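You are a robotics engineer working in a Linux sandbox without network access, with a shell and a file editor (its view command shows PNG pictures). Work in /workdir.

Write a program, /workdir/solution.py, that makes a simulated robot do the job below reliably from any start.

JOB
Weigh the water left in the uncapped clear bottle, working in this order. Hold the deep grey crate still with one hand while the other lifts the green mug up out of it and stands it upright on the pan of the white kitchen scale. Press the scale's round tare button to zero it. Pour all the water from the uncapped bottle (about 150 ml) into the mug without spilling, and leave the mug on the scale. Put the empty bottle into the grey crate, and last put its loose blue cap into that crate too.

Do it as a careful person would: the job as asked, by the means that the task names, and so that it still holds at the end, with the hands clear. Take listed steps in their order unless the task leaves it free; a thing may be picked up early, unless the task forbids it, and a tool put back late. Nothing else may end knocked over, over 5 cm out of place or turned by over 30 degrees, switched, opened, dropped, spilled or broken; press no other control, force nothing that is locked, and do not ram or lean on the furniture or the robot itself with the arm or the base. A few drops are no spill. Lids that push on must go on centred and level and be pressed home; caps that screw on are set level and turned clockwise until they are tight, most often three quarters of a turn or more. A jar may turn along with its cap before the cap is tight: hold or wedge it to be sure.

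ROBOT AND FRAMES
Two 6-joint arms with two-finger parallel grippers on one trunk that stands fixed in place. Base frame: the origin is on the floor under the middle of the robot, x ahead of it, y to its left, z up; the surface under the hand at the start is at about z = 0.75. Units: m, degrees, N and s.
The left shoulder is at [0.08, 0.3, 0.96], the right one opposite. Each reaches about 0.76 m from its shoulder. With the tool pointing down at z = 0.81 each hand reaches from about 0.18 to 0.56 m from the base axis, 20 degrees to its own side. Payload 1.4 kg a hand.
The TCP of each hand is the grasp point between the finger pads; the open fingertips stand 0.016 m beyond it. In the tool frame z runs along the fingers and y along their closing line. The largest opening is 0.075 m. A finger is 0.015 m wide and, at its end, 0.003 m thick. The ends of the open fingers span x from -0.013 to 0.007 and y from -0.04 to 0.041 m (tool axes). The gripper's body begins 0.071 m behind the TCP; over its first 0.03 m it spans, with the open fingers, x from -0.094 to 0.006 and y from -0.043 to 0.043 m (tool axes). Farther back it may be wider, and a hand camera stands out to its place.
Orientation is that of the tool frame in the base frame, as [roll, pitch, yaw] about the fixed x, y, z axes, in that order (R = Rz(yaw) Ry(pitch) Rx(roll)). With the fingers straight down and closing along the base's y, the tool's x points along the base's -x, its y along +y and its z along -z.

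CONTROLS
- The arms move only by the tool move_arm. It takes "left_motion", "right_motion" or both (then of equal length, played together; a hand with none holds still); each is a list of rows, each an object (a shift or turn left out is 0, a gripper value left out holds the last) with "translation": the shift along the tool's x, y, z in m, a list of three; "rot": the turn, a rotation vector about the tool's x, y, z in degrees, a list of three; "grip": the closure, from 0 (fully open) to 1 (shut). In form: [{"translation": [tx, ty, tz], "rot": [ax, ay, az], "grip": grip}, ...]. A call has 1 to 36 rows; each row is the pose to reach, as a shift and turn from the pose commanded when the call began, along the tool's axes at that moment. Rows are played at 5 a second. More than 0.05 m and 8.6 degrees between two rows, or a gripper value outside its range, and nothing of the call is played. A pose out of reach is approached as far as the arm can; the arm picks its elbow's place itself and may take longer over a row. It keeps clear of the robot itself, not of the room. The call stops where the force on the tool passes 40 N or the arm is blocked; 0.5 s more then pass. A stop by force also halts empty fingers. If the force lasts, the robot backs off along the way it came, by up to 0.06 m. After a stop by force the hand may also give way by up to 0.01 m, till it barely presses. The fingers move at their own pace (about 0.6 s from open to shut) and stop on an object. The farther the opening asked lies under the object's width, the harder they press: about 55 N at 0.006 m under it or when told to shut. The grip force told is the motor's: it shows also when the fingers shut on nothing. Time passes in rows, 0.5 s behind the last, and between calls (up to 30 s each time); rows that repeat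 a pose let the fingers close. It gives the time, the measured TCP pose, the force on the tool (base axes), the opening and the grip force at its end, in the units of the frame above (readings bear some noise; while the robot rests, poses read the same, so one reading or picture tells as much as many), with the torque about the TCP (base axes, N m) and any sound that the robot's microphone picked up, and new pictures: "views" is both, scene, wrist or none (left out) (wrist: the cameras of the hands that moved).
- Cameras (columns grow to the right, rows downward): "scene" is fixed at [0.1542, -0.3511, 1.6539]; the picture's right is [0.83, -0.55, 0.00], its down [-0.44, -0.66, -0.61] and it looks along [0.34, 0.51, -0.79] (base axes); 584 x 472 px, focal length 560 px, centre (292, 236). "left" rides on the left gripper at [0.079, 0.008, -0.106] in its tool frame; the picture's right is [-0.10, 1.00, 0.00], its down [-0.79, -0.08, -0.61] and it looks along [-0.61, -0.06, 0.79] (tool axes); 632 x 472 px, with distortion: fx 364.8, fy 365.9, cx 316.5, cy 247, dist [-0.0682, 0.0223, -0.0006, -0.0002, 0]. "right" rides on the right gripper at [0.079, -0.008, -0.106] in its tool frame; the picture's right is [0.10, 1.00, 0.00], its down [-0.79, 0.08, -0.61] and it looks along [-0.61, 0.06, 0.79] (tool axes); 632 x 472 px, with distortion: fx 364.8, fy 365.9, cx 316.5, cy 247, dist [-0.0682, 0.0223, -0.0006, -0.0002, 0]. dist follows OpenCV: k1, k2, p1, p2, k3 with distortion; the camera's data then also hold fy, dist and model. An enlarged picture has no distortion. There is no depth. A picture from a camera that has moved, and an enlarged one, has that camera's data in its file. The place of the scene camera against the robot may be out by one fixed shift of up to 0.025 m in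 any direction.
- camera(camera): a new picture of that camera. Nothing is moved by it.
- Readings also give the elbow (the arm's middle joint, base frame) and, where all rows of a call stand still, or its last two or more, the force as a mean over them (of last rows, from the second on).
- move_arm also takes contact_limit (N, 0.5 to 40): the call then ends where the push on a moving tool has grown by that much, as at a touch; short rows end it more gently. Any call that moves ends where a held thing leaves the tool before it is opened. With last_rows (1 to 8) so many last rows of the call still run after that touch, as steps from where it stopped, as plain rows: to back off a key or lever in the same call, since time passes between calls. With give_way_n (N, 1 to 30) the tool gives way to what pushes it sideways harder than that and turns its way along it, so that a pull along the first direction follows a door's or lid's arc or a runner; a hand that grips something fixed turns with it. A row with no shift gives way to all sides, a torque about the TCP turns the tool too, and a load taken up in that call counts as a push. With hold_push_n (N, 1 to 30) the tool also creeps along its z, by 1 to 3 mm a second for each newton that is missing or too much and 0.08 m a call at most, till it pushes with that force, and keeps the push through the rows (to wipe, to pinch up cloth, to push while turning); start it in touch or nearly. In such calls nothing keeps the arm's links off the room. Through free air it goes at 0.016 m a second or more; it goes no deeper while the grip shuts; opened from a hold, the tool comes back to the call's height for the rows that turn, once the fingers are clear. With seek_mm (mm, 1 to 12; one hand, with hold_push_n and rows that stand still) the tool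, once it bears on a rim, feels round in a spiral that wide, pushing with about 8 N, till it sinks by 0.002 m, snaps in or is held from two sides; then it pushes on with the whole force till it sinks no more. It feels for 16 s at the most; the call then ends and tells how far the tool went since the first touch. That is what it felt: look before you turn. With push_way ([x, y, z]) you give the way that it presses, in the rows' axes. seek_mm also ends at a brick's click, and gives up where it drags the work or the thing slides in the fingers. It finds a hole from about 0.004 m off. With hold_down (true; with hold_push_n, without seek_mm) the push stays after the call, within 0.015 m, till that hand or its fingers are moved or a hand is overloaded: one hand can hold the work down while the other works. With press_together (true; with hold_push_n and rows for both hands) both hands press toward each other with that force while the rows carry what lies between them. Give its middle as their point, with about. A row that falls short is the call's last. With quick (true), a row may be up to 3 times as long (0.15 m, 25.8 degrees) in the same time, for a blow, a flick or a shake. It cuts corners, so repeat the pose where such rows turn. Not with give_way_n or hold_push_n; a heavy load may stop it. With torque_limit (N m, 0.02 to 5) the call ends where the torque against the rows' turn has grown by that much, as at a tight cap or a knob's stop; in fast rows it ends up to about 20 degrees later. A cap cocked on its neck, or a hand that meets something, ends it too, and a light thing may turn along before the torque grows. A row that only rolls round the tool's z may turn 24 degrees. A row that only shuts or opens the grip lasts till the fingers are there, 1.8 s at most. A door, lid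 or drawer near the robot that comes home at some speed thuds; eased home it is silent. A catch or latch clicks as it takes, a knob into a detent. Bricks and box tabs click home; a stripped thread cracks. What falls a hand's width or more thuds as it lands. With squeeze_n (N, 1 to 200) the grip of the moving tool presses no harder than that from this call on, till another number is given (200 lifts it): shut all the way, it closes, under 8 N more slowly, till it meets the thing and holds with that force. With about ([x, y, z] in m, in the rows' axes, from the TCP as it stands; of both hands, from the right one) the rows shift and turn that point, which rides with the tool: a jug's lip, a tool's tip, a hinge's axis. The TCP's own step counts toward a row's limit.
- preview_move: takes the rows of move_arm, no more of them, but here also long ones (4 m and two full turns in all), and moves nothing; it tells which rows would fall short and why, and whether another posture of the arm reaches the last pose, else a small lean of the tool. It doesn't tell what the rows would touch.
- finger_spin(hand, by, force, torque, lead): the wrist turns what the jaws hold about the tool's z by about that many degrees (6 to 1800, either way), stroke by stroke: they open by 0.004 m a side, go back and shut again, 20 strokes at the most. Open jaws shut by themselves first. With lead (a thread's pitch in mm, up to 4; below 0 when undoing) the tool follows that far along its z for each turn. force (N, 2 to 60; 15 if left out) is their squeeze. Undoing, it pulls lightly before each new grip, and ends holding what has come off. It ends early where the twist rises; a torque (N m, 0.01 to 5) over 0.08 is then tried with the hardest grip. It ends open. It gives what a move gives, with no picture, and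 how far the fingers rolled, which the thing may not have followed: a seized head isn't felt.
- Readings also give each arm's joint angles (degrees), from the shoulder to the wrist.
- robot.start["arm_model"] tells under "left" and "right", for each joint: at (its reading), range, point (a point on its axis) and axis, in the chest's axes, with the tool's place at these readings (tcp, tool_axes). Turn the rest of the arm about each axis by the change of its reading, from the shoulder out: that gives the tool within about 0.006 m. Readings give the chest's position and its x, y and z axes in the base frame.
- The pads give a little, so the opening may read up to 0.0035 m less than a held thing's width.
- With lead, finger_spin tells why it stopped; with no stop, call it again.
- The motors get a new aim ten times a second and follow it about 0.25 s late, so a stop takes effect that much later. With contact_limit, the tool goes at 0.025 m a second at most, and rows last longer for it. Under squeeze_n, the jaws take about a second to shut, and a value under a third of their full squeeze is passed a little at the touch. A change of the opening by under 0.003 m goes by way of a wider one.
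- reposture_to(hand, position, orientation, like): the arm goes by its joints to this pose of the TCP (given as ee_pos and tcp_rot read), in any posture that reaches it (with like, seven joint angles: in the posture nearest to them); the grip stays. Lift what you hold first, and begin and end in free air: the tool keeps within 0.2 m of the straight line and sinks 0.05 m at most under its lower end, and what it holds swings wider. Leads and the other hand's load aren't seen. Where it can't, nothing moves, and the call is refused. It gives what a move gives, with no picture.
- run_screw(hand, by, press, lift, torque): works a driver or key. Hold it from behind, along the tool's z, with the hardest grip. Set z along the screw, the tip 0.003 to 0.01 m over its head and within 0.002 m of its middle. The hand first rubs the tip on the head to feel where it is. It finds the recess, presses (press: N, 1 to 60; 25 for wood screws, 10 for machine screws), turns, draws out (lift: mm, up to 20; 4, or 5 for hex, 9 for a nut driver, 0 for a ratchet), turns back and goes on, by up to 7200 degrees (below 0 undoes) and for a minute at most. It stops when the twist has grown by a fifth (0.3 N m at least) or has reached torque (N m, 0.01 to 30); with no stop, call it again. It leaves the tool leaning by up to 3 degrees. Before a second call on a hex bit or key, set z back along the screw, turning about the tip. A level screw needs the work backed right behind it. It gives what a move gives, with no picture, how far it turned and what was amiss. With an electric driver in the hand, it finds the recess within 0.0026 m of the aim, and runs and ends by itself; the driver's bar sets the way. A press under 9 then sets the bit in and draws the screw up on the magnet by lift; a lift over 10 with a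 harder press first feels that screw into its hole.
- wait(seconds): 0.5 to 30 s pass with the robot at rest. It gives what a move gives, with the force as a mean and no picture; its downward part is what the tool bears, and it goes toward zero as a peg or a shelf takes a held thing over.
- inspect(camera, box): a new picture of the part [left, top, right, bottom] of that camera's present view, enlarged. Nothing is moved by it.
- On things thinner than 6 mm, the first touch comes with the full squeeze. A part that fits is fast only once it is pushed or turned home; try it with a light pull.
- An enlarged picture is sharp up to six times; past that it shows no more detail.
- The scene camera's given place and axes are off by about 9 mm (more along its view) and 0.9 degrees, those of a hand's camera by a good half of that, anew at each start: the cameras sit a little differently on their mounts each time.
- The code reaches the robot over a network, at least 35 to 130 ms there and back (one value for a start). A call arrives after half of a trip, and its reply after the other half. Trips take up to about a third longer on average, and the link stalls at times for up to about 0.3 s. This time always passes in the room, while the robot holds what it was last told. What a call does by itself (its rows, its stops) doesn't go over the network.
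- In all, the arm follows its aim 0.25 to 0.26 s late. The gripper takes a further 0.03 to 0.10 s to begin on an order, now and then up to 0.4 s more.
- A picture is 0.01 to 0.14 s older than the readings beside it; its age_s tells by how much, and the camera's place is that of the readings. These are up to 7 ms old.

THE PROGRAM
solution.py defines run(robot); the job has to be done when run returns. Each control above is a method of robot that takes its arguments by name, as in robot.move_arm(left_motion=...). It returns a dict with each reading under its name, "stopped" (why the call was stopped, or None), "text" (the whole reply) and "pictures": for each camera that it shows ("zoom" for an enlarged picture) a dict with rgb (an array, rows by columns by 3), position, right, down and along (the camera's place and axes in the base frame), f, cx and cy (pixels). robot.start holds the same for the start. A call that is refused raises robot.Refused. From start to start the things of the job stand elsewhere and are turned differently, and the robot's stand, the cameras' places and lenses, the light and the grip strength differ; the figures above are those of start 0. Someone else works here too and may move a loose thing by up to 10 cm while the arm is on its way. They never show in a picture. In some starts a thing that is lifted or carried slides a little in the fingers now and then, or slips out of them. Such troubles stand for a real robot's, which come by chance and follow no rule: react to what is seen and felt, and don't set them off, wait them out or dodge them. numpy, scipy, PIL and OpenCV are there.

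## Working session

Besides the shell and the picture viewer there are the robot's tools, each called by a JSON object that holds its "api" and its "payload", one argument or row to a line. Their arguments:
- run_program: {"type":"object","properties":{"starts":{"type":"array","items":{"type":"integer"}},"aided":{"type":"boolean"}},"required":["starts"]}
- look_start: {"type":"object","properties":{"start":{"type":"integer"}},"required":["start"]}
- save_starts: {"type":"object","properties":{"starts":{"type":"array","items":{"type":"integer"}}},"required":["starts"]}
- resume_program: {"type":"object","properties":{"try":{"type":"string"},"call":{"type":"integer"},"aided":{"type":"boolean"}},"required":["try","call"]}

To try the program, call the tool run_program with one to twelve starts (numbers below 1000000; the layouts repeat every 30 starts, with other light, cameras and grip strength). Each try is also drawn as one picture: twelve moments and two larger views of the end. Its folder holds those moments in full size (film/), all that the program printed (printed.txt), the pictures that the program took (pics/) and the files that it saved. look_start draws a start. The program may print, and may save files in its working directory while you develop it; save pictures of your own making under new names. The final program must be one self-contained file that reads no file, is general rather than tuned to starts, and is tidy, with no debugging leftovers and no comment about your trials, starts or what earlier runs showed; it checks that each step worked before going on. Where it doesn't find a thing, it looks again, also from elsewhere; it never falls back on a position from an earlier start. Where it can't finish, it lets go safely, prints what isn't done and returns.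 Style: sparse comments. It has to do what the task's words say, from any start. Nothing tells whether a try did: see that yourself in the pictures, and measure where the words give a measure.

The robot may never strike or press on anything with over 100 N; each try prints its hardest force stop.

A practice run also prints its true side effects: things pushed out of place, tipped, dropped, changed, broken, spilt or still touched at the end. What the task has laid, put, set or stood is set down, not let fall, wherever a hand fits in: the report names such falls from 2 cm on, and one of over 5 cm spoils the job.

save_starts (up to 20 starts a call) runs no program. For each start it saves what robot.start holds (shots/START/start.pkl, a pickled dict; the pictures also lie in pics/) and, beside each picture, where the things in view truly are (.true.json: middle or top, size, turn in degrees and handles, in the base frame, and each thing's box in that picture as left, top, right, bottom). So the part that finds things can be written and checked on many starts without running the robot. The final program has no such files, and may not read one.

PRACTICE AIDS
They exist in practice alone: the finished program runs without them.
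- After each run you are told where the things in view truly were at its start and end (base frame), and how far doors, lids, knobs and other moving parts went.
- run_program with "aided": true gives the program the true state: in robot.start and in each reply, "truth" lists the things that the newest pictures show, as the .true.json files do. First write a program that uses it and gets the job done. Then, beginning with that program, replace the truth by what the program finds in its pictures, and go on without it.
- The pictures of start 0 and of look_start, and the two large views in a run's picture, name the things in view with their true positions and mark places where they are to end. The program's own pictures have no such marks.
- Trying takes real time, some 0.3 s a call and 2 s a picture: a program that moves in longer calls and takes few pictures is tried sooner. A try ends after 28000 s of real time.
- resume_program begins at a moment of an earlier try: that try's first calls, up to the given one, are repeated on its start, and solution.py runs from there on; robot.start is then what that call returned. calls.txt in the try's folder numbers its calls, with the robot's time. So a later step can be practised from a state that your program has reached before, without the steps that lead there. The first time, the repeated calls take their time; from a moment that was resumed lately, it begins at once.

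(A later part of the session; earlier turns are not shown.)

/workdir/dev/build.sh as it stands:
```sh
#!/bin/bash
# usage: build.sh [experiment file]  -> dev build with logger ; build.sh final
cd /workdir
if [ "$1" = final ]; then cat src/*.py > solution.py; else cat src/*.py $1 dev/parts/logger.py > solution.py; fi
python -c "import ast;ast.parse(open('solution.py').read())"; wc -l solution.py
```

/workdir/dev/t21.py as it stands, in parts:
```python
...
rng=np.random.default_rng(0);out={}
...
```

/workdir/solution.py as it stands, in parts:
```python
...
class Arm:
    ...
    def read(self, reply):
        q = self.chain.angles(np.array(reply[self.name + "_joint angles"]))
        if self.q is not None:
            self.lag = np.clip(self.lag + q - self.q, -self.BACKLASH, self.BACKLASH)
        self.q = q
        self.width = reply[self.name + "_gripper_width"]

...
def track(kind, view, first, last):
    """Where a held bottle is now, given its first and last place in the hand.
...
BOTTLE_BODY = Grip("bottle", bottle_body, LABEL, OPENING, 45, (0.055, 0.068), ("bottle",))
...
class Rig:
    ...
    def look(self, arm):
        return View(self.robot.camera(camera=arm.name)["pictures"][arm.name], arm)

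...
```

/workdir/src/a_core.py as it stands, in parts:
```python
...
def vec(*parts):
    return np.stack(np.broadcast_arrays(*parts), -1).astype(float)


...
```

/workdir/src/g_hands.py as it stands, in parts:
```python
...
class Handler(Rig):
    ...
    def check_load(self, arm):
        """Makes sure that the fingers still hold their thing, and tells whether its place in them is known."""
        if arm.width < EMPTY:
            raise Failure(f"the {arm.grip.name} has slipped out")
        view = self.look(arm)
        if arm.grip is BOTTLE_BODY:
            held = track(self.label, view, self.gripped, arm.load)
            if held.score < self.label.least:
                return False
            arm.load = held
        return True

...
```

{"api": "run_program", "payload": {
  "starts": [62,63,64,66,67,68,71,73,74,75,79,107],
  "aided": true
}}

```text
start 62: the program ran to its end; ended at 544 s after 270 calls; force stops 0; side effects: none; picture: runs/016_start62/film.png
truly, at the start (base frame, m): spare crate middle [0.51, 0.28, 0.835], turned 0.0 degrees; mug middle [0.462, 0.25, 0.809], turned 180.0 degrees; kitchen scale pan top [0.498, -0.01, 0.768], turned -90.0 degrees; kitchen scale tare button middle [0.394, -0.065, 0.769], slid to -0.0 (shut 0.0, open 0.002); water bottle middle [0.486, -0.174, 0.856], turned -91.0 degrees; spare crate top [0.51, 0.28, 0.762], turned 0.0 degrees; lid middle [0.61, -0.13, 0.756], turned -90.0 degrees; kitchen scale middle [0.48, -0.01, 0.759], turned -90.0 degrees
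truly, at the end (base frame, m): spare crate middle [0.51, 0.28, 0.835], turned 0.0 degrees; mug middle [0.461, -0.016, 0.815], turned -147.0 degrees; kitchen scale tare button middle [0.394, -0.065, 0.769], slid to -0.0 (shut 0.0, open 0.002); water bottle middle [0.42, 0.191, 0.868], turned -13.0 degrees; spare crate top [0.51, 0.28, 0.762], turned 0.0 degrees; lid middle [0.511, 0.258, 0.768], turned 9.0 degrees
truly, parts that move: kitchen scale tare button slides from 0 (shut) to 2 (open) mm: -0 at the start, -0 to 2 on the way, -0 at the end
Trouble: a move was stopped: stopped in row 32 (left hand): the held thing left the tool; the commanded pose is now the measured one.
Done. The water in the mug weighs 155 g.

start 63: the program ran to its end; ended at 455 s after 226 calls; force stops 0; side effects: none; picture: runs/016_start63/film.png
truly, at the start (base frame, m): spare crate middle [0.51, 0.23, 0.835], turned 0.0 degrees; mug middle [0.462, 0.2, 0.809], turned 180.0 degrees; kitchen scale pan top [0.498, -0.06, 0.768], turned -90.0 degrees; kitchen scale tare button middle [0.394, -0.115, 0.769], slid to -0.0 (shut 0.0, open 0.002); water bottle middle [0.468, -0.207, 0.856], turned 140.0 degrees; spare crate top [0.51, 0.23, 0.762], turned 0.0 degrees; lid middle [0.61, -0.18, 0.756], turned -90.0 degrees; kitchen scale middle [0.48, -0.06, 0.759], turned -90.0 degrees
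truly, at the end (base frame, m): spare crate middle [0.51, 0.23, 0.835], turned 0.0 degrees; mug middle [0.463, -0.05, 0.815], turned -131.0 degrees; kitchen scale pan top [0.498, -0.06, 0.768], turned -90.0 degrees; kitchen scale tare button middle [0.394, -0.115, 0.769], slid to -0.0 (shut 0.0, open 0.002); water bottle middle [0.381, 0.15, 0.868], turned 173.0 degrees; spare crate top [0.51, 0.23, 0.762], turned 0.0 degrees; lid middle [0.545, 0.209, 0.768], turned -107.0 degrees
truly, parts that move: kitchen scale tare button slides from 0 (shut) to 2 (open) mm: -0 at the start, -0 to 2 on the way, -0 at the end
Done. The water in the mug weighs 154 g.

start 64: the program ran to its end; ended at 462 s after 220 calls; force stops 0; side effects: none; picture: runs/016_start64/film.png
truly, at the start (base frame, m): spare crate middle [0.517, 0.278, 0.835], turned 0.0 degrees; mug middle [0.469, 0.248, 0.809], turned 180.0 degrees; kitchen scale pan top [0.498, -0.01, 0.768], turned -90.0 degrees; kitchen scale tare button middle [0.394, -0.065, 0.769], slid to -0.0 (shut 0.0, open 0.002); water bottle middle [0.484, -0.164, 0.856], turned -172.0 degrees; lid middle [0.61, -0.13, 0.756], turned -90.0 degrees; kitchen scale middle [0.48, -0.01, 0.759], turned -90.0 degrees
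truly, at the end (base frame, m): spare crate middle [0.517, 0.277, 0.835], turned 0.0 degrees; mug middle [0.481, -0.021, 0.815], turned -150.0 degrees; kitchen scale pan top [0.498, -0.01, 0.768], turned -90.0 degrees; kitchen scale tare button middle [0.394, -0.065, 0.769], slid to -0.0 (shut 0.0, open 0.002); water bottle middle [0.435, 0.197, 0.868], turned -167.0 degrees; spare crate top [0.517, 0.277, 0.762], turned 0.0 degrees; lid middle [0.518, 0.288, 0.768], turned -41.0 degrees
truly, parts that move: kitchen scale tare button slides from 0 (shut) to 2 (open) mm: -0 at the start, -0 to 2 on the way, -0 at the end
Done. The water in the mug weighs 155 g.

start 66: the program ran to its end; ended at 462 s after 217 calls; force stops 0; side effects: none; picture: runs/016_start66/film.png
truly, at the start (base frame, m): spare crate middle [0.51, 0.18, 0.835], turned 0.0 degrees; mug middle [0.462, 0.15, 0.809], turned 180.0 degrees; kitchen scale pan top [0.498, -0.11, 0.768], turned -90.0 degrees; kitchen scale tare button middle [0.394, -0.165, 0.769], slid to -0.0 (shut 0.0, open 0.002); water bottle middle [0.472, -0.259, 0.856], turned 123.0 degrees; spare crate top [0.51, 0.18, 0.762], turned 0.0 degrees; lid middle [0.61, -0.23, 0.756], turned -90.0 degrees; kitchen scale middle [0.48, -0.11, 0.759], turned -90.0 degrees
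truly, at the end (base frame, m): spare crate middle [0.51, 0.18, 0.835], turned 0.0 degrees; mug middle [0.47, -0.095, 0.815], turned -137.0 degrees; kitchen scale pan top [0.498, -0.11, 0.768], turned -90.0 degrees; kitchen scale tare button middle [0.394, -0.165, 0.769], slid to -0.0 (shut 0.0, open 0.002); water bottle middle [0.387, 0.13, 0.868], turned 152.0 degrees; spare crate top [0.51, 0.18, 0.762], turned 0.0 degrees; lid middle [0.602, 0.223, 0.768], turned -30.0 degrees; kitchen scale middle [0.48, -0.11, 0.759], turned -90.0 degrees
truly, parts that move: kitchen scale tare button slides from 0 (shut) to 2 (open) mm: -0 at the start, -0 to 2 on the way, -0 at the end
Done. The water in the mug weighs 155 g.

start 67: the program ran to its end; ended at 426 s after 211 calls; force stops 0; side effects: none; picture: runs/016_start67/film.png
truly, at the start (base frame, m): spare crate middle [0.51, 0.23, 0.835], turned 0.0 degrees; mug middle [0.462, 0.2, 0.809], turned 180.0 degrees; kitchen scale pan top [0.498, -0.06, 0.768], turned -90.0 degrees; kitchen scale tare button middle [0.394, -0.115, 0.769], slid to -0.0 (shut 0.0, open 0.002); water bottle middle [0.538, -0.226, 0.856], turned 164.0 degrees; spare crate top [0.51, 0.23, 0.762], turned 0.0 degrees; lid middle [0.61, -0.18, 0.756], turned -90.0 degrees; kitchen scale middle [0.48, -0.06, 0.759], turned -90.0 degrees
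truly, at the end (base frame, m): spare crate middle [0.51, 0.23, 0.835], turned 0.0 degrees; mug middle [0.469, -0.071, 0.815], turned -145.0 degrees; kitchen scale pan top [0.498, -0.06, 0.768], turned -90.0 degrees; kitchen scale tare button middle [0.394, -0.115, 0.769], slid to -0.0 (shut 0.0, open 0.002); water bottle middle [0.381, 0.15, 0.868], turned -54.0 degrees; spare crate top [0.51, 0.23, 0.762], turned 0.0 degrees; lid middle [0.552, 0.208, 0.768], turned -79.0 degrees
truly, parts that move: kitchen scale tare button slides from 0 (shut) to 2 (open) mm: -0 at the start, -0 to 2 on the way, -0 at the end
Done. The water in the mug weighs 155 g.

start 68: the program ran to its end; ended at 423 s after 218 calls; force stops 0; side effects: none; picture: runs/016_start68/film.png
truly, at the start (base frame, m): spare crate middle [0.466, 0.229, 0.835], turned -1.0 degrees; mug middle [0.414, 0.2, 0.809], turned 180.0 degrees; kitchen scale pan top [0.448, -0.06, 0.768], turned -90.0 degrees; kitchen scale tare button middle [0.344, -0.115, 0.769], slid to -0.0 (shut 0.0, open 0.002); water bottle middle [0.317, -0.203, 0.856], turned -51.0 degrees; spare crate top [0.466, 0.229, 0.762], turned -1.0 degrees; lid middle [0.56, -0.18, 0.756], turned -90.0 degrees; kitchen scale middle [0.43, -0.06, 0.759], turned -90.0 degrees
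truly, at the end (base frame, m): spare crate middle [0.465, 0.227, 0.835], turned 0.0 degrees; mug middle [0.436, -0.071, 0.815], turned -154.0 degrees; kitchen scale pan top [0.448, -0.06, 0.768], turned -90.0 degrees; kitchen scale tare button middle [0.344, -0.115, 0.769], slid to -0.0 (shut 0.0, open 0.002); water bottle middle [0.34, 0.145, 0.868], turned 32.0 degrees; spare crate top [0.465, 0.227, 0.762], turned 0.0 degrees; lid middle [0.512, 0.209, 0.768], turned -53.0 degrees; kitchen scale middle [0.43, -0.06, 0.759], turned -90.0 degrees
truly, parts that move: kitchen scale tare button slides from 0 (shut) to 2 (open) mm: -0 at the start, -0 to 2 on the way, -0 at the end
Done. The water in the mug weighs 155 g.

start 71: the program ran to its end; ended at 458 s after 221 calls; force stops 0; side effects: none; picture: runs/016_start71/film.png
truly, at the start (base frame, m): spare crate middle [0.51, 0.23, 0.835], turned 0.0 degrees; mug middle [0.462, 0.2, 0.809], turned 180.0 degrees; kitchen scale pan top [0.498, -0.06, 0.768], turned -90.0 degrees; kitchen scale tare button middle [0.394, -0.115, 0.769], slid to -0.0 (shut 0.0, open 0.002); water bottle middle [0.374, -0.208, 0.856], turned -138.0 degrees; spare crate top [0.51, 0.23, 0.762], turned 0.0 degrees; lid middle [0.61, -0.18, 0.756], turned -90.0 degrees; kitchen scale middle [0.48, -0.06, 0.759], turned -90.0 degrees
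truly, at the end (base frame, m): spare crate middle [0.51, 0.229, 0.835], turned 0.0 degrees; mug middle [0.47, -0.071, 0.815], turned -149.0 degrees; kitchen scale pan top [0.498, -0.06, 0.768], turned -90.0 degrees; kitchen scale tare button middle [0.394, -0.115, 0.769], slid to -0.0 (shut 0.0, open 0.002); water bottle middle [0.384, 0.145, 0.868], turned -121.0 degrees; spare crate top [0.51, 0.229, 0.762], turned 0.0 degrees; lid middle [0.555, 0.208, 0.768], turned -80.0 degrees; kitchen scale middle [0.48, -0.06, 0.759], turned -90.0 degrees
truly, parts that move: kitchen scale tare button slides from 0 (shut) to 2 (open) mm: -0 at the start, -0 to 2 on the way, -0 at the end
Done. The water in the mug weighs 154 g.

start 73: the program ran to its end; ended at 575 s after 277 calls; force stops 0; side effects: none; picture: runs/016_start73/film.png
truly, at the start (base frame, m): spare crate middle [0.51, 0.28, 0.835], turned 0.0 degrees; mug middle [0.462, 0.25, 0.809], turned 180.0 degrees; kitchen scale pan top [0.498, -0.01, 0.768], turned -90.0 degrees; kitchen scale tare button middle [0.394, -0.065, 0.769], slid to -0.0 (shut 0.0, open 0.002); water bottle middle [0.481, -0.166, 0.856], turned 66.0 degrees; spare crate top [0.51, 0.28, 0.762], turned 0.0 degrees; lid middle [0.61, -0.13, 0.756], turned -90.0 degrees; kitchen scale middle [0.48, -0.01, 0.759], turned -90.0 degrees
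truly, at the end (base frame, m): spare crate middle [0.51, 0.279, 0.835], turned 0.0 degrees; mug middle [0.455, -0.014, 0.815], turned -163.0 degrees; kitchen scale pan top [0.498, -0.01, 0.768], turned -90.0 degrees; kitchen scale tare button middle [0.394, -0.065, 0.769], slid to -0.0 (shut 0.0, open 0.002); water bottle middle [0.424, 0.201, 0.868], turned 76.0 degrees; spare crate top [0.51, 0.279, 0.762], turned 0.0 degrees; lid middle [0.554, 0.261, 0.768], turned -56.0 degrees
truly, parts that move: kitchen scale tare button slides from 0 (shut) to 2 (open) mm: -0 at the start, -0 to 2 on the way, -0 at the end
Trouble: a move was stopped: stopped in row 14 (left hand): the held thing left the tool; the commanded pose is now the measured one.
Done. The water in the mug weighs 155 g.

start 74: the program ran to its end; ended at 437 s after 221 calls; force stops 0; side effects: none; picture: runs/016_start74/film.png
truly, at the start (base frame, m): spare crate middle [0.51, 0.28, 0.835], turned 0.0 degrees; mug middle [0.462, 0.25, 0.809], turned 180.0 degrees; kitchen scale pan top [0.498, -0.01, 0.768], turned -90.0 degrees; kitchen scale tare button middle [0.394, -0.065, 0.769], slid to -0.0 (shut 0.0, open 0.002); water bottle middle [0.397, -0.18, 0.856], turned 8.0 degrees; spare crate top [0.51, 0.28, 0.762], turned 0.0 degrees; lid middle [0.61, -0.13, 0.756], turned -90.0 degrees; kitchen scale middle [0.48, -0.01, 0.759], turned -90.0 degrees
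truly, at the end (base frame, m): spare crate middle [0.51, 0.28, 0.835], turned 0.0 degrees; mug middle [0.46, 0.002, 0.815], turned -139.0 degrees; kitchen scale pan top [0.498, -0.01, 0.768], turned -90.0 degrees; kitchen scale tare button middle [0.394, -0.065, 0.769], slid to -0.0 (shut 0.0, open 0.002); water bottle middle [0.384, 0.205, 0.868], turned -90.0 degrees; spare crate top [0.51, 0.28, 0.762], turned 0.0 degrees; lid middle [0.555, 0.26, 0.768], turned -59.0 degrees
truly, parts that move: kitchen scale tare button slides from 0 (shut) to 2 (open) mm: -0 at the start, -0 to 2 on the way, -0 at the end
Done. The water in the mug weighs 155 g.

start 75: the program ran to its end; ended at 431 s after 219 calls; force stops 0; side effects: none; picture: runs/016_start75/film.png
truly, at the start (base frame, m): spare crate middle [0.51, 0.23, 0.835], turned 0.0 degrees; mug middle [0.462, 0.2, 0.809], turned 180.0 degrees; kitchen scale pan top [0.498, -0.06, 0.768], turned -90.0 degrees; kitchen scale tare button middle [0.394, -0.115, 0.769], slid to -0.0 (shut 0.0, open 0.002); water bottle middle [0.398, -0.237, 0.856], turned -163.0 degrees; spare crate top [0.51, 0.23, 0.762], turned 0.0 degrees; lid middle [0.61, -0.18, 0.756], turned -90.0 degrees; kitchen scale middle [0.48, -0.06, 0.759], turned -90.0 degrees
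truly, at the end (base frame, m): spare crate middle [0.51, 0.23, 0.835], turned 0.0 degrees; mug middle [0.46, -0.042, 0.815], turned -133.0 degrees; kitchen scale pan top [0.498, -0.06, 0.768], turned -90.0 degrees; kitchen scale tare button middle [0.394, -0.115, 0.769], slid to -0.0 (shut 0.0, open 0.002); water bottle middle [0.382, 0.153, 0.868], turned -83.0 degrees; spare crate top [0.51, 0.23, 0.762], turned 0.0 degrees; lid middle [0.559, 0.208, 0.768], turned -60.0 degrees
truly, parts that move: kitchen scale tare button slides from 0 (shut) to 2 (open) mm: -0 at the start, -0 to 2 on the way, -0 at the end
Done. The water in the mug weighs 155 g.

start 79: the program ran to its end; ended at 423 s after 207 calls; force stops 0; side effects: none; picture: runs/016_start79/film.png
truly, at the start (base frame, m): spare crate middle [0.51, 0.23, 0.835], turned 0.0 degrees; mug middle [0.462, 0.2, 0.809], turned 180.0 degrees; kitchen scale pan top [0.498, -0.06, 0.768], turned -90.0 degrees; kitchen scale tare button middle [0.394, -0.115, 0.769], slid to -0.0 (shut 0.0, open 0.002); water bottle middle [0.455, -0.216, 0.856], turned -161.0 degrees; spare crate top [0.51, 0.23, 0.762], turned 0.0 degrees; lid middle [0.61, -0.18, 0.756], turned -90.0 degrees; kitchen scale middle [0.48, -0.06, 0.759], turned -90.0 degrees
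truly, at the end (base frame, m): spare crate middle [0.51, 0.231, 0.835], turned 0.0 degrees; mug middle [0.461, -0.07, 0.815], turned -147.0 degrees; kitchen scale pan top [0.498, -0.06, 0.768], turned -90.0 degrees; kitchen scale tare button middle [0.394, -0.115, 0.769], slid to -0.0 (shut 0.0, open 0.002); water bottle middle [0.378, 0.152, 0.868], turned -81.0 degrees; spare crate top [0.51, 0.231, 0.762], turned 0.0 degrees; lid middle [0.552, 0.21, 0.768], turned -78.0 degrees
truly, parts that move: kitchen scale tare button slides from 0 (shut) to 2 (open) mm: -0 at the start, -0 to 2 on the way, -0 at the end
Done. The water in the mug weighs 155 g.

start 107: the program ran to its end; ended at 474 s after 233 calls; force stops 0; side effects: none; picture: runs/016_start107/film.png
truly, at the start (base frame, m): spare crate middle [0.56, 0.18, 0.835], turned 0.0 degrees; mug middle [0.512, 0.15, 0.809], turned 180.0 degrees; kitchen scale pan top [0.548, -0.11, 0.768], turned -90.0 degrees; water bottle middle [0.427, -0.251, 0.856], turned -87.0 degrees; spare crate top [0.56, 0.18, 0.762], turned 0.0 degrees; lid middle [0.66, -0.23, 0.756], turned -90.0 degrees; kitchen scale middle [0.53, -0.11, 0.759], turned -90.0 degrees
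truly, at the end (base frame, m): spare crate middle [0.559, 0.18, 0.835], turned 0.0 degrees; mug middle [0.548, -0.093, 0.815], turned 98.0 degrees; kitchen scale pan top [0.548, -0.11, 0.768], turned -90.0 degrees; kitchen scale tare button middle [0.444, -0.165, 0.769], slid to -0.0 (shut 0.0, open 0.002); water bottle middle [0.429, 0.101, 0.868], turned 42.0 degrees; spare crate top [0.559, 0.18, 0.762], turned 0.0 degrees; lid middle [0.559, 0.159, 0.768], turned 139.0 degrees; kitchen scale middle [0.53, -0.11, 0.759], turned -90.0 degrees
truly, parts that move: kitchen scale tare button slides from 0 (shut) to 2 (open) mm: -0 at the start, -0 to 1.9 on the way, -0 at the end
Done. The water in the mug weighs 155 g.
```

```bash
cd /workdir; cp -r src bak/src_016; tail -32 runs/016_start62/trace.txt | cut -c1-140; echo; grep -v check_load runs/016_start107/trace.txt | sed -n 6,22p | cut -c1-140; echo; grep -h "False\|None" runs/016*/trace.txt; python - <<'E'
import glob,re,collections
C=collections.defaultdict(list)
for f in sorted(glob.glob('runs/016*/trace.txt')):
    last=None
    for l in open(f):
        w=l.split()
        if w[1]=='choose': last=w[3]
        if w[1]=='press_down':
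            m=re.findall(r'\[(.*?)\]',l);C[last].append((int(m[0].split(',')[2]),int(m[1].split(',')[2])))
for k,v in C.items(): print(k,' '.join(f'{a}/{b}' for a,b in sorted(v)))
E
```

```text
151 take w24.3 f22.4
153 check_load bottle w24.3 s1.00 lean0 true1 err[2, 4, 2]
155 check_load bottle w24.3 s1.00 lean0 true0 err[4, 4, 0]
164 press_down h59 t65 off[0, 0, 4] cmd[0, 0, -1] F[0.0, -0.8, 1.1]
168 confirm bottle True s1.00 err[4, 5, 0]
169 choose right cap_sides h80 t40 [-2, -11, 18]
171 confirm cap True s0.95 err[-2, 0, -2]
177 take w31.0 f19.4
179 check_load cap w31.0 s0.95 lean1 true1 err[-1, 1, -4]
181 check_load cap w31.0 s0.95 lean0 true1 err[1, 2, -1]
188 press_down h80 t40 off[0, 1, -2] cmd[0, 0, -9] F[-1.8, -1.5, 7.9]
192 confirm cap True s0.95 err[0, 2, 1]
194 choose left cap_sides h-60 t25 [-3, 5, 19]
196 confirm cap True s0.83 err[-4, -1, 2]
205 take w30.7 f19.2
207 check_load cap w30.7 s0.83 lean2 true2 err[-4, -1, 2]
208 play STOP stopped in row 32 (left hand): the held thing left the tool; the commanded pose is now the measured one
208 FAILURE in travel a move was stopped: stopped in row 32 (left hand): the held thing left the tool; the commanded pose is now the measure
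212 free left
213 free right
245 spot crate True [507, 277, 750] s0.41 n20
245 spot scale True [479, -10, 750] s0.65 n20 err[-1, 0, 0]
245 spot mug True [476, -6, 768] s0.76 n20 err[-1, 0, 0]
245 spot bottle True [421, 191, 762] s0.93 n20 err[1, 0, 0]
245 spot cap True [549, 259, 762] s0.69 n20 err[-1, -1, 0]
247 choose left cap_sides h-90 t0 [0, 7, 18]
249 confirm cap True s0.54 err[-3, 2, -1]
254 take w30.8 f19.1
256 check_load cap w30.8 s0.54 lean19 true19 err[2, 1, -1]
258 check_load cap w30.8 s0.54 lean12 true13 err[0, 2, -2]
265 press_down h-20 t0 off[1, 0, -1] cmd[0, 0, -9] F[-1.7, 0.4, 4.7]
269 confirm cap True s0.61 err[-2, 2, 1]

35 choose right crate_rim h90 t60 [-194, -93, 165]
37 confirm crate True s0.45
39 take w10.1 f30.4
40 choose left mug_rim h-30 t35 [17, 30, 83]
42 confirm mug False s0.89 err[-26, -73, 0]
47 spot mug True [556, 221, 762] s0.57 n2 err[-1, -1, 0]
47 choose left mug_rim h30 t55 [17, -30, 83]
49 confirm mug False s0.57 err[-1, -1, 0]
54 spot mug True [556, 222, 762] s0.86 n2 err[-1, 0, 0]
54 choose left mug_rim h40 t45 [22, -27, 83]
56 confirm mug True s0.49 err[-2, 0, 0]
62 take w8.7 f40.2
77 press_down h-44 t45 off[2, -2, 3] cmd[0, 0, -5] F[0.3, -0.2, 1.3]
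81 confirm mug True s0.63 err[0, 1, 0]
83 confirm bottle True s0.95 err[-1, -2, -1]
84 choose left tare_button h11 t40 [-92, -51, 37]
86 confirm scale True s0.62 err[-2, -1, -1]

42 confirm mug False s0.89 err[-26, -73, 0]
49 confirm mug False s0.57 err[-1, -1, 0]
87 read_display [None, 0]
133 confirm bottle False s0.00 err[0, 8, 0]
143 read_display [None, 155]
143 read_display [None, 154]
90 read_display [None, 0]
147 read_display [None, 155]
64 confirm mug False s0.00 err[-9, -4, 0]
75 confirm bottle False s0.94 err[-1, 0, 0]
61 confirm mug False s0.00 err[-13, 1, 0]
42 confirm mug False s0.91 err[-54, -10, 0]
94 read_display [None, 0]
61 confirm mug False s0.00 err[-12, -3, 0]
72 confirm bottle False s0.96 err[0, 1, 0]
142 read_display [None, 0]
197 read_display [None, 155]
66 confirm bottle False s0.97 err[1, -1, 0]
144 read_display [None, 155]
137 read_display [None, 155]
87 read_display [None, 0]
141 read_display [None, 155]
mug_rim 1/-5 1/-5 2/-5 3/-5 4/-1 5/-1 5/-1 5/-1 5/-1 6/-1 8/-1 12/3
tare_button -6/-17 -4/-17 -4/-13 -4/-13 -4/-13 -3/-13 -3/-13 -3/-13 -2/-13 -2/-13 -2/-13 -2/-13
bottle_body -1/-5 -1/-5 0/-5 0/-5 0/-5 1/-5 1/-5 1/-5 1/-5 2/-5 2/-5 2/-5
bottle_neck -3/-9 -3/-9 -1/-9 -1/-5 -1/-5 0/-5 2/-5 3/-5 4/-1 4/-1 5/-1 5/-1
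cap_sides -8/-13 -4/-9 -3/-9 -3/-9 -2/-9 -2/-9 -2/-9 -2/-9 -2/-9 -2/-9 -1/-9 -1/-9 -1/-9 -1/-5 -1/-5 -1/-5 -1/-5 0/-5 1/-5 1/-5 1/-5 2/-5 5/-1 5/-1
```

View /workdir/runs/016_start107/film.png

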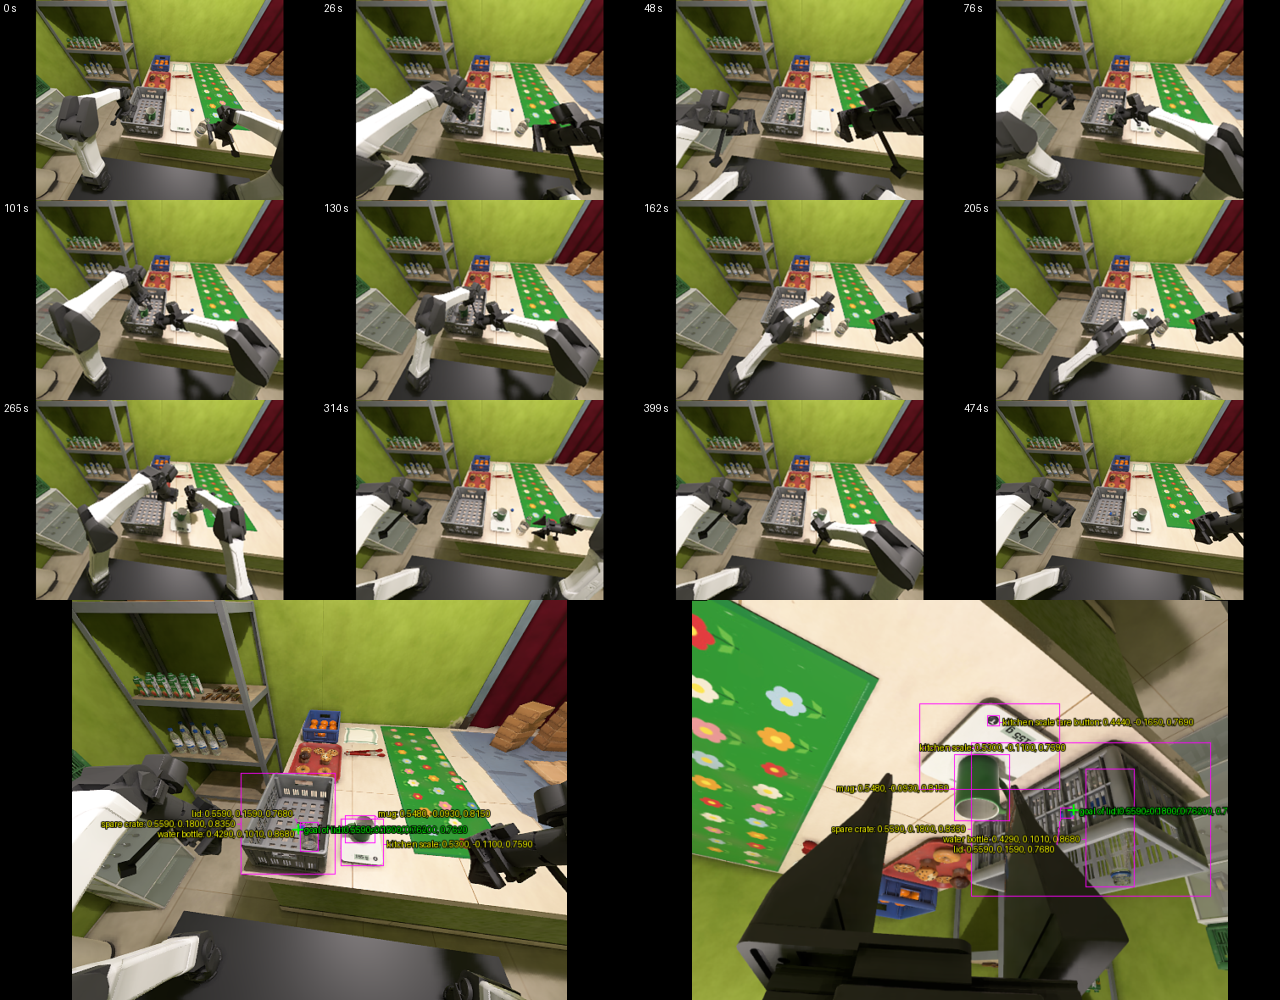

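```bash
cd /workdir; cat > dev/t49.py <<'E'
from dev.sim import *
seed=int(sys.argv[1]);rng=np.random.default_rng(seed)
for k in range(int(sys.argv[2])):
    cx,cy=[(.56,.23),(.56,.28),(.56,.18),(.46,.28),(.46,.23),(.46,.18),(.56,.23),(.51,.18),(.51,.28)][k%9]
    d=vec(cx-.51,cy-.28,0);j=Dry(0,seed*100+k,{n:d for n in('crate','mug','scale','cap','bottle')})
    b=vec(rng.uniform(-.12,.07),rng.uniform(-.19,-.135),0);j.things['bottle'].pos=j.things['scale'].pos+b
    try:
        for st in 'stand_mug,tare,pour,weigh,stow_bottle,stow_cap'.split(','): getattr(j,st)()
    except Failure as e: j.notes.append('FAIL '+st+' '+str(e))
    print((cx,cy),b[:2].round(3),[n for n in j.notes if n[:4] in('FAIL','EARL','LIMI') or ' m-' in n],flush=True)
E
(timeout 560 python -m dev.t49 1 18 > /tmp/a.txt 2>&1 &); timeout 560 python -m dev.t49 2 18; sleep 10; cat /tmp/a.txt
```

```text
(0.56, 0.23) [-0.07  -0.174] []
(0.56, 0.28) [ 0.035 -0.185] []
(0.56, 0.18) [-0.006 -0.15 ] ['l:cap_sides h-50 t45 m-0.7']
(0.46, 0.28) [-0.084 -0.187] []
(0.46, 0.23) [-0.068 -0.154] []
(0.46, 0.18) [-0.013 -0.182] []
(0.56, 0.23) [-0.038 -0.153] ['r:cap_sides h50 t40 m-0.0']
(0.51, 0.18) [-0.04  -0.155] []
(0.51, 0.28) [ 0.064 -0.152] []
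(0.56, 0.23) [-0.046 -0.18 ] []
(0.56, 0.28) [-0.054 -0.162] []
(0.56, 0.18) [ 0.049 -0.147] ['EARLY', 'l:cap_sides h-50 t45 m-0.7']
(0.46, 0.28) [-0.06  -0.139] []
(0.46, 0.23) [-0.031 -0.152] []
(0.46, 0.18) [-0.1   -0.184] []
(0.56, 0.23) [-0.082 -0.141] ['r:cap_sides h50 t40 m-0.1']
(0.51, 0.18) [ 0.009 -0.143] []
(0.51, 0.28) [ 0.002 -0.168] []
(0.56, 0.23) [-0.023 -0.138] ['r:cap_sides h-10 t35 m-0.1']
(0.56, 0.28) [-0.093 -0.138] ['r:cap_sides h40 t40 m-0.1']
(0.56, 0.18) [-0.061 -0.167] ['EARLY', 'r:cap_sides h-20 t35 m-0.1', 'l:cap_sides h-50 t45 m-0.7']
(0.46, 0.28) [ 0.037 -0.167] []
(0.46, 0.23) [-0.016 -0.188] []
(0.46, 0.18) [ 0.023 -0.16 ] []
(0.56, 0.23) [-0.057 -0.147] []
(0.51, 0.18) [-0.062 -0.165] []
(0.51, 0.28) [-0.095 -0.168] []
(0.56, 0.23) [-0.081 -0.176] ['r:cap_sides h-10 t35 m-0.1']
(0.56, 0.28) [ 0.023 -0.175] []
(0.56, 0.18) [-0.028 -0.136] ['EARLY', 'l:cap_sides h-50 t45 m-0.8']
(0.46, 0.28) [ 0.063 -0.15 ] []
(0.46, 0.23) [-0.017 -0.175] []
(0.46, 0.18) [-0.089 -0.137] []
(0.56, 0.23) [-0.022 -0.184] []
(0.51, 0.18) [-0.002 -0.147] []
(0.51, 0.28) [-0.004 -0.14 ] []
```

```bash
cd /workdir; dev/build.sh final; awk 'length>120{print FILENAME": "FNR": "length}' solution.py; grep -n "truth\|open(\|pickle\|print(" solution.py; grep -n '#' solution.py | grep -v '####\|##\.\.' | cut -c1-140; grep -c '"""' solution.py; sed -n '/^def search/,/^def nearby/p' solution.py; sed -n '/    def put/,/^# ----/p' solution.py
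```

```text
1478 solution.py
576:def imprint(view, bottle):
1170:            self.label, self.gripped = imprint(self.look(arm), held.carried_to(*arm.pose())), held
1462:            print(f"Trouble: {trouble}.")
1471:            print(f"Done. The water in the mug weighs {job.grams} g.")
1473:                print("That is less than the bottle should have held; some water may have missed the mug.")
1478:    print("Not done: " + "; ".join(words for words, _, done in job.steps if not done()) + ".")
36:# ---------------------------------------------------------------- geometry
130:# ---------------------------------------------------------------- arms
194:    # Spread of the errors: joint zeros, camera turn, camera shift, base shift, base tilt.
263:# ---------------------------------------------------------------- pictures
330:# ---------------------------------------------------------------- calibration
406:# ---------------------------------------------------------------- finding things
407:# A model lists pairs of points on a thing, the first of which shows more of a layer than the second by about
408:# the given contrast; under a negative contrast they differ either way.
409:# Round things are given with x toward the camera; side is the angle from there to their outline.
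494:    radius: float  # 0 if it is not round
496:    least: float  # score
497:    pivot: np.ndarray  # the point to look at and to turn it about
498:    distance: float = 0.34  # of the camera, at least
615:DIGITS = np.array([[[mark == "#" for mark in part] for part in row.split()] for row in """\
648:# ---------------------------------------------------------------- free space
815:# ---------------------------------------------------------------- grips
816:# Each function lists candidates: the TCP's offset from the thing, the tool's axes, and a cost.
896:# ---------------------------------------------------------------- moving
994:# ---------------------------------------------------------------- handling things
998:    # Poses of the left hand, mirrored for the right: x, y, z, heading, tilt, roll.
1245:# ---------------------------------------------------------------- the job
1248:    # Where each thing is sought first: x, y and reach.
81
def search(kind, views, guess, reach, floor):
    """The best place for an upright thing within reach of a guess; floor gives the height of what it stands on."""
    x, y, yaw = grid(*[np.arange(-reach, reach, kind.step * 1.2)] * 2, kind.yaws)
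    rot = about("z", guess.yaw + yaw)
    pos = guess.pos + vec(x, y, 0) + kind.pivot - rot @ kind.pivot
    pos[:, 2] = floor(pos)
    scores = np.hstack([scores_of(kind, views, pos[i:i + 8000], rot[i:i + 8000], kind.step).sum(0)
                        for i in range(0, len(pos), 8000)])
    found, turns = [], [] if kind.radius else [UP * 2]
    for _ in range(6):
        best = scores.argmax()
        found.append(refine(kind, views, Thing(pos[best], rot[best]), np.eye(3)[:2] * kind.step, turns))
        scores[norm(pos - pos[best]) < 3 * kind.step] = -np.inf
    thing = best_pose(kind, views, np.array([t.pos for t in found]), np.array([t.rot for t in found]), FINE)[0]
    thing.score = refine(kind, views, thing, np.eye(3) * FINE).score
    return thing


def nearby(kind, view, thing):
    def put(self, arm, spots):
        grip = arm.grip
        for _ in range(3):
            held = arm.load
            pos, rot, merit = self.placings(arm, grip, held, spots)
            best = merit.argmax()
            if merit[best] == -np.inf:
                raise Failure(f"there is no room to set the {grip.name} down")
            place = held.carried_to(pos[best], rot[best])
            top = pos[best] + self.lift(place.pos)
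            self.travel(arm, arm.solve(top, arm.within_wrist(top, rot[best])))
            self.check_load(arm)
            if norm(arm.load.pos - held.pos) < 0.008:
                break
        rot = place.rot @ arm.load.rot.T
        self.press_down(arm, place.pos - rot @ arm.load.pos, rot, 0.004)
        self.play({arm: self.line(arm, arm.pose(arm.q)[0] + UP * 0.001)})
        self.let_go(arm)
        if not self.confirm(arm, grip.name, grip.close_up):
            self.find(arm, grip.name)


# ---------------------------------------------------------------- the job
```

```bash
cd /workdir; python - <<'E'
p='/workdir/src/g_hands.py';s=open(p).read()
a='''        view = self.look(arm)
        if arm.grip is BOTTLE_BODY:
            held = track(self.label, view, self.gripped, arm.load)
'''
assert a in s
s=s.replace(a,'''        if arm.grip is BOTTLE_BODY:
            held = track(self.label, self.look(arm), self.gripped, arm.load)
''')
open(p,'w').write(s)
E
dev/build.sh final; cp -r src bak/src_017; cp solution.py bak/final_017.py; md5sum solution.py
```

```text
1477 solution.py
99ba7da8f7c6b60493b5d05095bc43e5  solution.py
```

{"api": "run_program", "payload": {
  "starts": [20,21,22,23,24,25,26,27,28,29]
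}}

```text
start 20: the program ran to its end; ended at 486 s after 229 calls; force stops 0; side effects: none; picture: runs/017_start20/film.png
truly, at the start (base frame, m): spare crate middle [0.51, 0.28, 0.835], turned 0.0 degrees; mug middle [0.462, 0.25, 0.809], turned 180.0 degrees; kitchen scale pan top [0.498, -0.01, 0.768], turned -90.0 degrees; water bottle middle [0.413, -0.173, 0.856], turned -103.0 degrees; spare crate top [0.51, 0.28, 0.762], turned 0.0 degrees; lid middle [0.61, -0.13, 0.756], turned -90.0 degrees; kitchen scale middle [0.48, -0.01, 0.759], turned -90.0 degrees
truly, at the end (base frame, m): spare crate middle [0.51, 0.28, 0.835], turned 0.0 degrees; mug middle [0.464, -0.001, 0.815], turned -109.0 degrees; kitchen scale pan top [0.498, -0.01, 0.768], turned -90.0 degrees; kitchen scale tare button middle [0.394, -0.065, 0.769], slid to -0.0 (shut 0.0, open 0.002); water bottle middle [0.384, 0.201, 0.868], turned -142.0 degrees; spare crate top [0.51, 0.28, 0.762], turned 0.0 degrees; lid middle [0.509, 0.26, 0.768], turned -49.0 degrees
truly, parts that move: kitchen scale tare button slides from 0 (shut) to 2 (open) mm: -0 at the start, -0 to 2 on the way, -0 at the end
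Done. The water in the mug weighs 155 g.

start 21: the program ran to its end; ended at 451 s after 214 calls; force stops 0; side effects: none; picture: runs/017_start21/film.png
truly, at the start (base frame, m): spare crate middle [0.56, 0.18, 0.835], turned 0.0 degrees; mug middle [0.512, 0.15, 0.809], turned 180.0 degrees; kitchen scale pan top [0.548, -0.11, 0.768], turned -90.0 degrees; kitchen scale tare button middle [0.444, -0.165, 0.769], slid to -0.0 (shut 0.0, open 0.002); water bottle middle [0.476, -0.25, 0.856], turned 100.0 degrees; spare crate top [0.56, 0.18, 0.762], turned 0.0 degrees; lid middle [0.66, -0.23, 0.756], turned -90.0 degrees; kitchen scale middle [0.53, -0.11, 0.759], turned -90.0 degrees
truly, at the end (base frame, m): spare crate middle [0.56, 0.179, 0.835], turned 0.0 degrees; mug middle [0.54, -0.098, 0.815], turned -129.0 degrees; kitchen scale tare button middle [0.444, -0.165, 0.769], slid to -0.0 (shut 0.0, open 0.002); water bottle middle [0.432, 0.102, 0.868], turned 105.0 degrees; spare crate top [0.56, 0.179, 0.762], turned 0.0 degrees; lid middle [0.562, 0.161, 0.768], turned 130.0 degrees; kitchen scale middle [0.53, -0.11, 0.759], turned -90.0 degrees
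truly, parts that move: kitchen scale tare button slides from 0 (shut) to 2 (open) mm: -0 at the start, -0 to 2 on the way, -0 at the end
Done. The water in the mug weighs 155 g.

start 22: the program ran to its end; ended at 433 s after 205 calls; force stops 0; side effects: none; picture: runs/017_start22/film.png
truly, at the start (base frame, m): spare crate middle [0.51, 0.28, 0.835], turned 0.0 degrees; mug middle [0.462, 0.25, 0.809], turned 180.0 degrees; kitchen scale pan top [0.498, -0.01, 0.768], turned -90.0 degrees; kitchen scale tare button middle [0.394, -0.065, 0.769], slid to -0.0 (shut 0.0, open 0.002); water bottle middle [0.478, -0.153, 0.856], turned 171.0 degrees; spare crate top [0.51, 0.28, 0.762], turned 0.0 degrees; lid middle [0.61, -0.13, 0.756], turned -90.0 degrees; kitchen scale middle [0.48, -0.01, 0.759], turned -90.0 degrees
truly, at the end (base frame, m): spare crate middle [0.51, 0.28, 0.835], turned 0.0 degrees; mug middle [0.464, 0.006, 0.815], turned -133.0 degrees; kitchen scale pan top [0.498, -0.01, 0.768], turned -90.0 degrees; kitchen scale tare button middle [0.394, -0.065, 0.769], slid to -0.0 (shut 0.0, open 0.002); water bottle middle [0.382, 0.202, 0.868], turned 131.0 degrees; spare crate top [0.51, 0.28, 0.762], turned 0.0 degrees; lid middle [0.555, 0.26, 0.768], turned -59.0 degrees
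truly, parts that move: kitchen scale tare button slides from 0 (shut) to 2 (open) mm: -0 at the start, -0 to 2 on the way, -0 at the end
Done. The water in the mug weighs 154 g.

start 23: the program ran to its end; ended at 444 s after 212 calls; force stops 0; side effects: none; picture: runs/017_start23/film.png
truly, at the start (base frame, m): spare crate middle [0.51, 0.28, 0.835], turned 0.0 degrees; mug middle [0.462, 0.25, 0.809], turned 180.0 degrees; kitchen scale pan top [0.498, -0.01, 0.768], turned -90.0 degrees; kitchen scale tare button middle [0.394, -0.065, 0.769], slid to -0.0 (shut 0.0, open 0.002); water bottle middle [0.388, -0.151, 0.856], turned 160.0 degrees; spare crate top [0.51, 0.28, 0.762], turned 0.0 degrees; lid middle [0.61, -0.13, 0.756], turned -90.0 degrees; kitchen scale middle [0.48, -0.01, 0.759], turned -90.0 degrees
truly, at the end (base frame, m): spare crate middle [0.51, 0.28, 0.835], turned 0.0 degrees; mug middle [0.485, -0.021, 0.815], turned -147.0 degrees; kitchen scale pan top [0.498, -0.01, 0.768], turned -90.0 degrees; kitchen scale tare button middle [0.394, -0.065, 0.769], slid to -0.0 (shut 0.0, open 0.002); water bottle middle [0.375, 0.2, 0.868], turned -179.0 degrees; spare crate top [0.51, 0.28, 0.762], turned 0.0 degrees; lid middle [0.513, 0.261, 0.768], turned -49.0 degrees
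truly, parts that move: kitchen scale tare button slides from 0 (shut) to 2 (open) mm: -0 at the start, -0 to 2 on the way, -0 at the end
Done. The water in the mug weighs 155 g.

start 24: the program ran to its end; ended at 436 s after 214 calls; force stops 0; side effects: none; picture: runs/017_start24/film.png
truly, at the start (base frame, m): spare crate middle [0.51, 0.23, 0.835], turned 0.0 degrees; mug middle [0.462, 0.2, 0.809], turned 180.0 degrees; kitchen scale pan top [0.498, -0.06, 0.768], turned -90.0 degrees; kitchen scale tare button middle [0.394, -0.115, 0.769], slid to -0.0 (shut 0.0, open 0.002); water bottle middle [0.402, -0.227, 0.856], turned 72.0 degrees; spare crate top [0.51, 0.23, 0.762], turned 0.0 degrees; lid middle [0.61, -0.18, 0.756], turned -90.0 degrees; kitchen scale middle [0.48, -0.06, 0.759], turned -90.0 degrees
truly, at the end (base frame, m): spare crate middle [0.51, 0.229, 0.835], turned 0.0 degrees; mug middle [0.455, -0.068, 0.815], turned -151.0 degrees; kitchen scale pan top [0.498, -0.06, 0.768], turned -90.0 degrees; kitchen scale tare button middle [0.394, -0.115, 0.769], slid to -0.0 (shut 0.0, open 0.002); water bottle middle [0.382, 0.155, 0.868], turned 94.0 degrees; spare crate top [0.51, 0.229, 0.762], turned 0.0 degrees; lid middle [0.555, 0.211, 0.768], turned -109.0 degrees
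truly, parts that move: kitchen scale tare button slides from 0 (shut) to 2 (open) mm: -0 at the start, -0 to 1.4 on the way, -0 at the end
Done. The water in the mug weighs 155 g.

start 25: the program ran to its end; ended at 472 s after 217 calls; force stops 0; side effects: none; picture: runs/017_start25/film.png
truly, at the start (base frame, m): spare crate middle [0.56, 0.28, 0.835], turned 0.0 degrees; mug middle [0.512, 0.25, 0.809], turned 180.0 degrees; kitchen scale pan top [0.548, -0.01, 0.768], turned -90.0 degrees; kitchen scale tare button middle [0.444, -0.065, 0.769], slid to -0.0 (shut 0.0, open 0.002); water bottle middle [0.494, -0.148, 0.856], turned -5.0 degrees; spare crate top [0.56, 0.28, 0.762], turned 0.0 degrees; lid middle [0.66, -0.13, 0.756], turned -90.0 degrees; kitchen scale middle [0.53, -0.01, 0.759], turned -90.0 degrees
truly, at the end (base frame, m): spare crate middle [0.56, 0.28, 0.835], turned 0.0 degrees; mug middle [0.513, 0.006, 0.815], turned -135.0 degrees; kitchen scale pan top [0.548, -0.01, 0.768], turned -90.0 degrees; kitchen scale tare button middle [0.444, -0.065, 0.769], slid to -0.0 (shut 0.0, open 0.002); water bottle middle [0.44, 0.201, 0.868], turned 26.0 degrees; spare crate top [0.56, 0.28, 0.762], turned 0.0 degrees; lid middle [0.603, 0.261, 0.768], turned -101.0 degrees
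truly, parts that move: kitchen scale tare button slides from 0 (shut) to 2 (open) mm: -0 at the start, -0 to 2 on the way, -0 at the end
Done. The water in the mug weighs 155 g.

start 26: the program ran to its end; ended at 416 s after 209 calls; force stops 0; side effects: none; picture: runs/017_start26/film.png
truly, at the start (base frame, m): spare crate middle [0.51, 0.23, 0.835], turned 0.0 degrees; mug middle [0.462, 0.2, 0.809], turned 180.0 degrees; kitchen scale pan top [0.498, -0.06, 0.768], turned -90.0 degrees; kitchen scale tare button middle [0.394, -0.115, 0.769], slid to -0.0 (shut 0.0, open 0.002); water bottle middle [0.441, -0.202, 0.856], turned -82.0 degrees; spare crate top [0.51, 0.23, 0.762], turned 0.0 degrees; lid middle [0.61, -0.18, 0.756], turned -90.0 degrees; kitchen scale middle [0.48, -0.06, 0.759], turned -90.0 degrees
truly, at the end (base frame, m): spare crate middle [0.51, 0.23, 0.835], turned 0.0 degrees; mug middle [0.456, -0.063, 0.815], turned -152.0 degrees; kitchen scale pan top [0.498, -0.06, 0.768], turned -90.0 degrees; kitchen scale tare button middle [0.394, -0.115, 0.769], slid to -0.0 (shut 0.0, open 0.002); water bottle middle [0.381, 0.153, 0.868], turned -3.0 degrees; spare crate top [0.51, 0.23, 0.762], turned 0.0 degrees; lid middle [0.552, 0.21, 0.768], turned -130.0 degrees
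truly, parts that move: kitchen scale tare button slides from 0 (shut) to 2 (open) mm: -0 at the start, -0 to 2 on the way, -0 at the end
Done. The water in the mug weighs 155 g.

start 27: the program ran to its end; ended at 407 s after 195 calls; force stops 0; side effects: none; picture: runs/017_start27/film.png
truly, at the start (base frame, m): spare crate middle [0.467, 0.28, 0.835], turned 0.0 degrees; mug middle [0.414, 0.25, 0.809], turned 180.0 degrees; kitchen scale pan top [0.448, -0.01, 0.768], turned -90.0 degrees; kitchen scale tare button middle [0.344, -0.065, 0.769], slid to -0.0 (shut 0.0, open 0.002); water bottle middle [0.335, -0.151, 0.856], turned 79.0 degrees; lid middle [0.56, -0.13, 0.756], turned -90.0 degrees; kitchen scale middle [0.43, -0.01, 0.759], turned -90.0 degrees
truly, at the end (base frame, m): spare crate middle [0.467, 0.28, 0.835], turned -1.0 degrees; mug middle [0.465, -0.022, 0.815], turned -47.0 degrees; kitchen scale pan top [0.448, -0.01, 0.768], turned -90.0 degrees; kitchen scale tare button middle [0.344, -0.065, 0.769], slid to -0.0 (shut 0.0, open 0.002); water bottle middle [0.341, 0.201, 0.868], turned 168.0 degrees; spare crate top [0.467, 0.28, 0.762], turned -1.0 degrees; lid middle [0.466, 0.261, 0.768], turned -40.0 degrees
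truly, parts that move: kitchen scale tare button slides from 0 (shut) to 2 (open) mm: -0 at the start, -0 to 2 on the way, -0 at the end
Done. The water in the mug weighs 155 g.

start 28: the simulator could not run this start; take another

start 29: the program ran to its end; ended at 423 s after 210 calls; force stops 0; side effects: none; picture: runs/017_start29/film.png
truly, at the start (base frame, m): spare crate middle [0.51, 0.23, 0.835], turned 0.0 degrees; mug middle [0.462, 0.2, 0.809], turned 180.0 degrees; kitchen scale pan top [0.498, -0.06, 0.768], turned -90.0 degrees; kitchen scale tare button middle [0.394, -0.115, 0.769], slid to -0.0 (shut 0.0, open 0.002); water bottle middle [0.45, -0.213, 0.856], turned -59.0 degrees; spare crate top [0.51, 0.23, 0.762], turned 0.0 degrees; lid middle [0.61, -0.18, 0.756], turned -90.0 degrees; kitchen scale middle [0.48, -0.06, 0.759], turned -90.0 degrees
truly, at the end (base frame, m): spare crate middle [0.509, 0.229, 0.835], turned 0.0 degrees; mug middle [0.458, -0.047, 0.815], turned -143.0 degrees; kitchen scale pan top [0.498, -0.06, 0.768], turned -90.0 degrees; kitchen scale tare button middle [0.394, -0.115, 0.769], slid to -0.0 (shut 0.0, open 0.002); water bottle middle [0.38, 0.149, 0.868], turned 144.0 degrees; spare crate top [0.509, 0.229, 0.762], turned 0.0 degrees; lid middle [0.55, 0.211, 0.768], turned -60.0 degrees
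truly, parts that move: kitchen scale tare button slides from 0 (shut) to 2 (open) mm: -0 at the start, -0 to 2 on the way, -0 at the end
Done. The water in the mug weighs 155 g.
```

```bash
cd /workdir; ls runs/017_start21 runs/017_start21/film; ls runs/017_start21/pics | tail -8; sed -n 33,72p runs/017_start21/calls.txt | cut -c1-130
```

```text
runs/017_start21:
calls.txt
film
film.png
pics
printed.txt
solution.py

runs/017_start21/film:
00_0s.png
01_26s.png
02_42s.png
03_77s.png
04_105s.png
05_127s.png
06_168s.png
07_197s.png
08_251s.png
09_313s.png
10_372s.png
11_451s.png
199_right.json
199_right.png
220_right.json
220_right.png
225_left.json
225_left.png
252_left.json
252_left.png
33 56.4 s camera
34 56.4 s camera
35 70.1 s move_arm
36 77.1 s move_arm
37 77.2 s camera
38 79.7 s move_arm
39 82.5 s move_arm
40 84.0 s move_arm
41 90.6 s move_arm
42 90.6 s camera
43 93.4 s move_arm
44 97.8 s move_arm
45 97.9 s camera
46 104.6 s move_arm
47 104.7 s camera
48 109.4 s move_arm
49 109.5 s camera
50 112.1 s move_arm
51 114.0 s move_arm
52 118.4 s move_arm
53 127.0 s move_arm
54 128.5 s move_arm
55 129.7 s move_arm
56 130.9 s move_arm
57 132.0 s move_arm
58 133.2 s move_arm
59 134.4 s move_arm
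60 135.5 s move_arm
61 136.7 s move_arm
62 138.1 s move_arm
63 140.2 s move_arm
64 140.3 s camera
65 149.4 s move_arm
66 150.7 s move_arm
67 152.9 s move_arm
68 158.5 s move_arm
69 158.5 s camera
70 160.3 s move_arm
71 164.2 s move_arm
72 164.3 s camera
```

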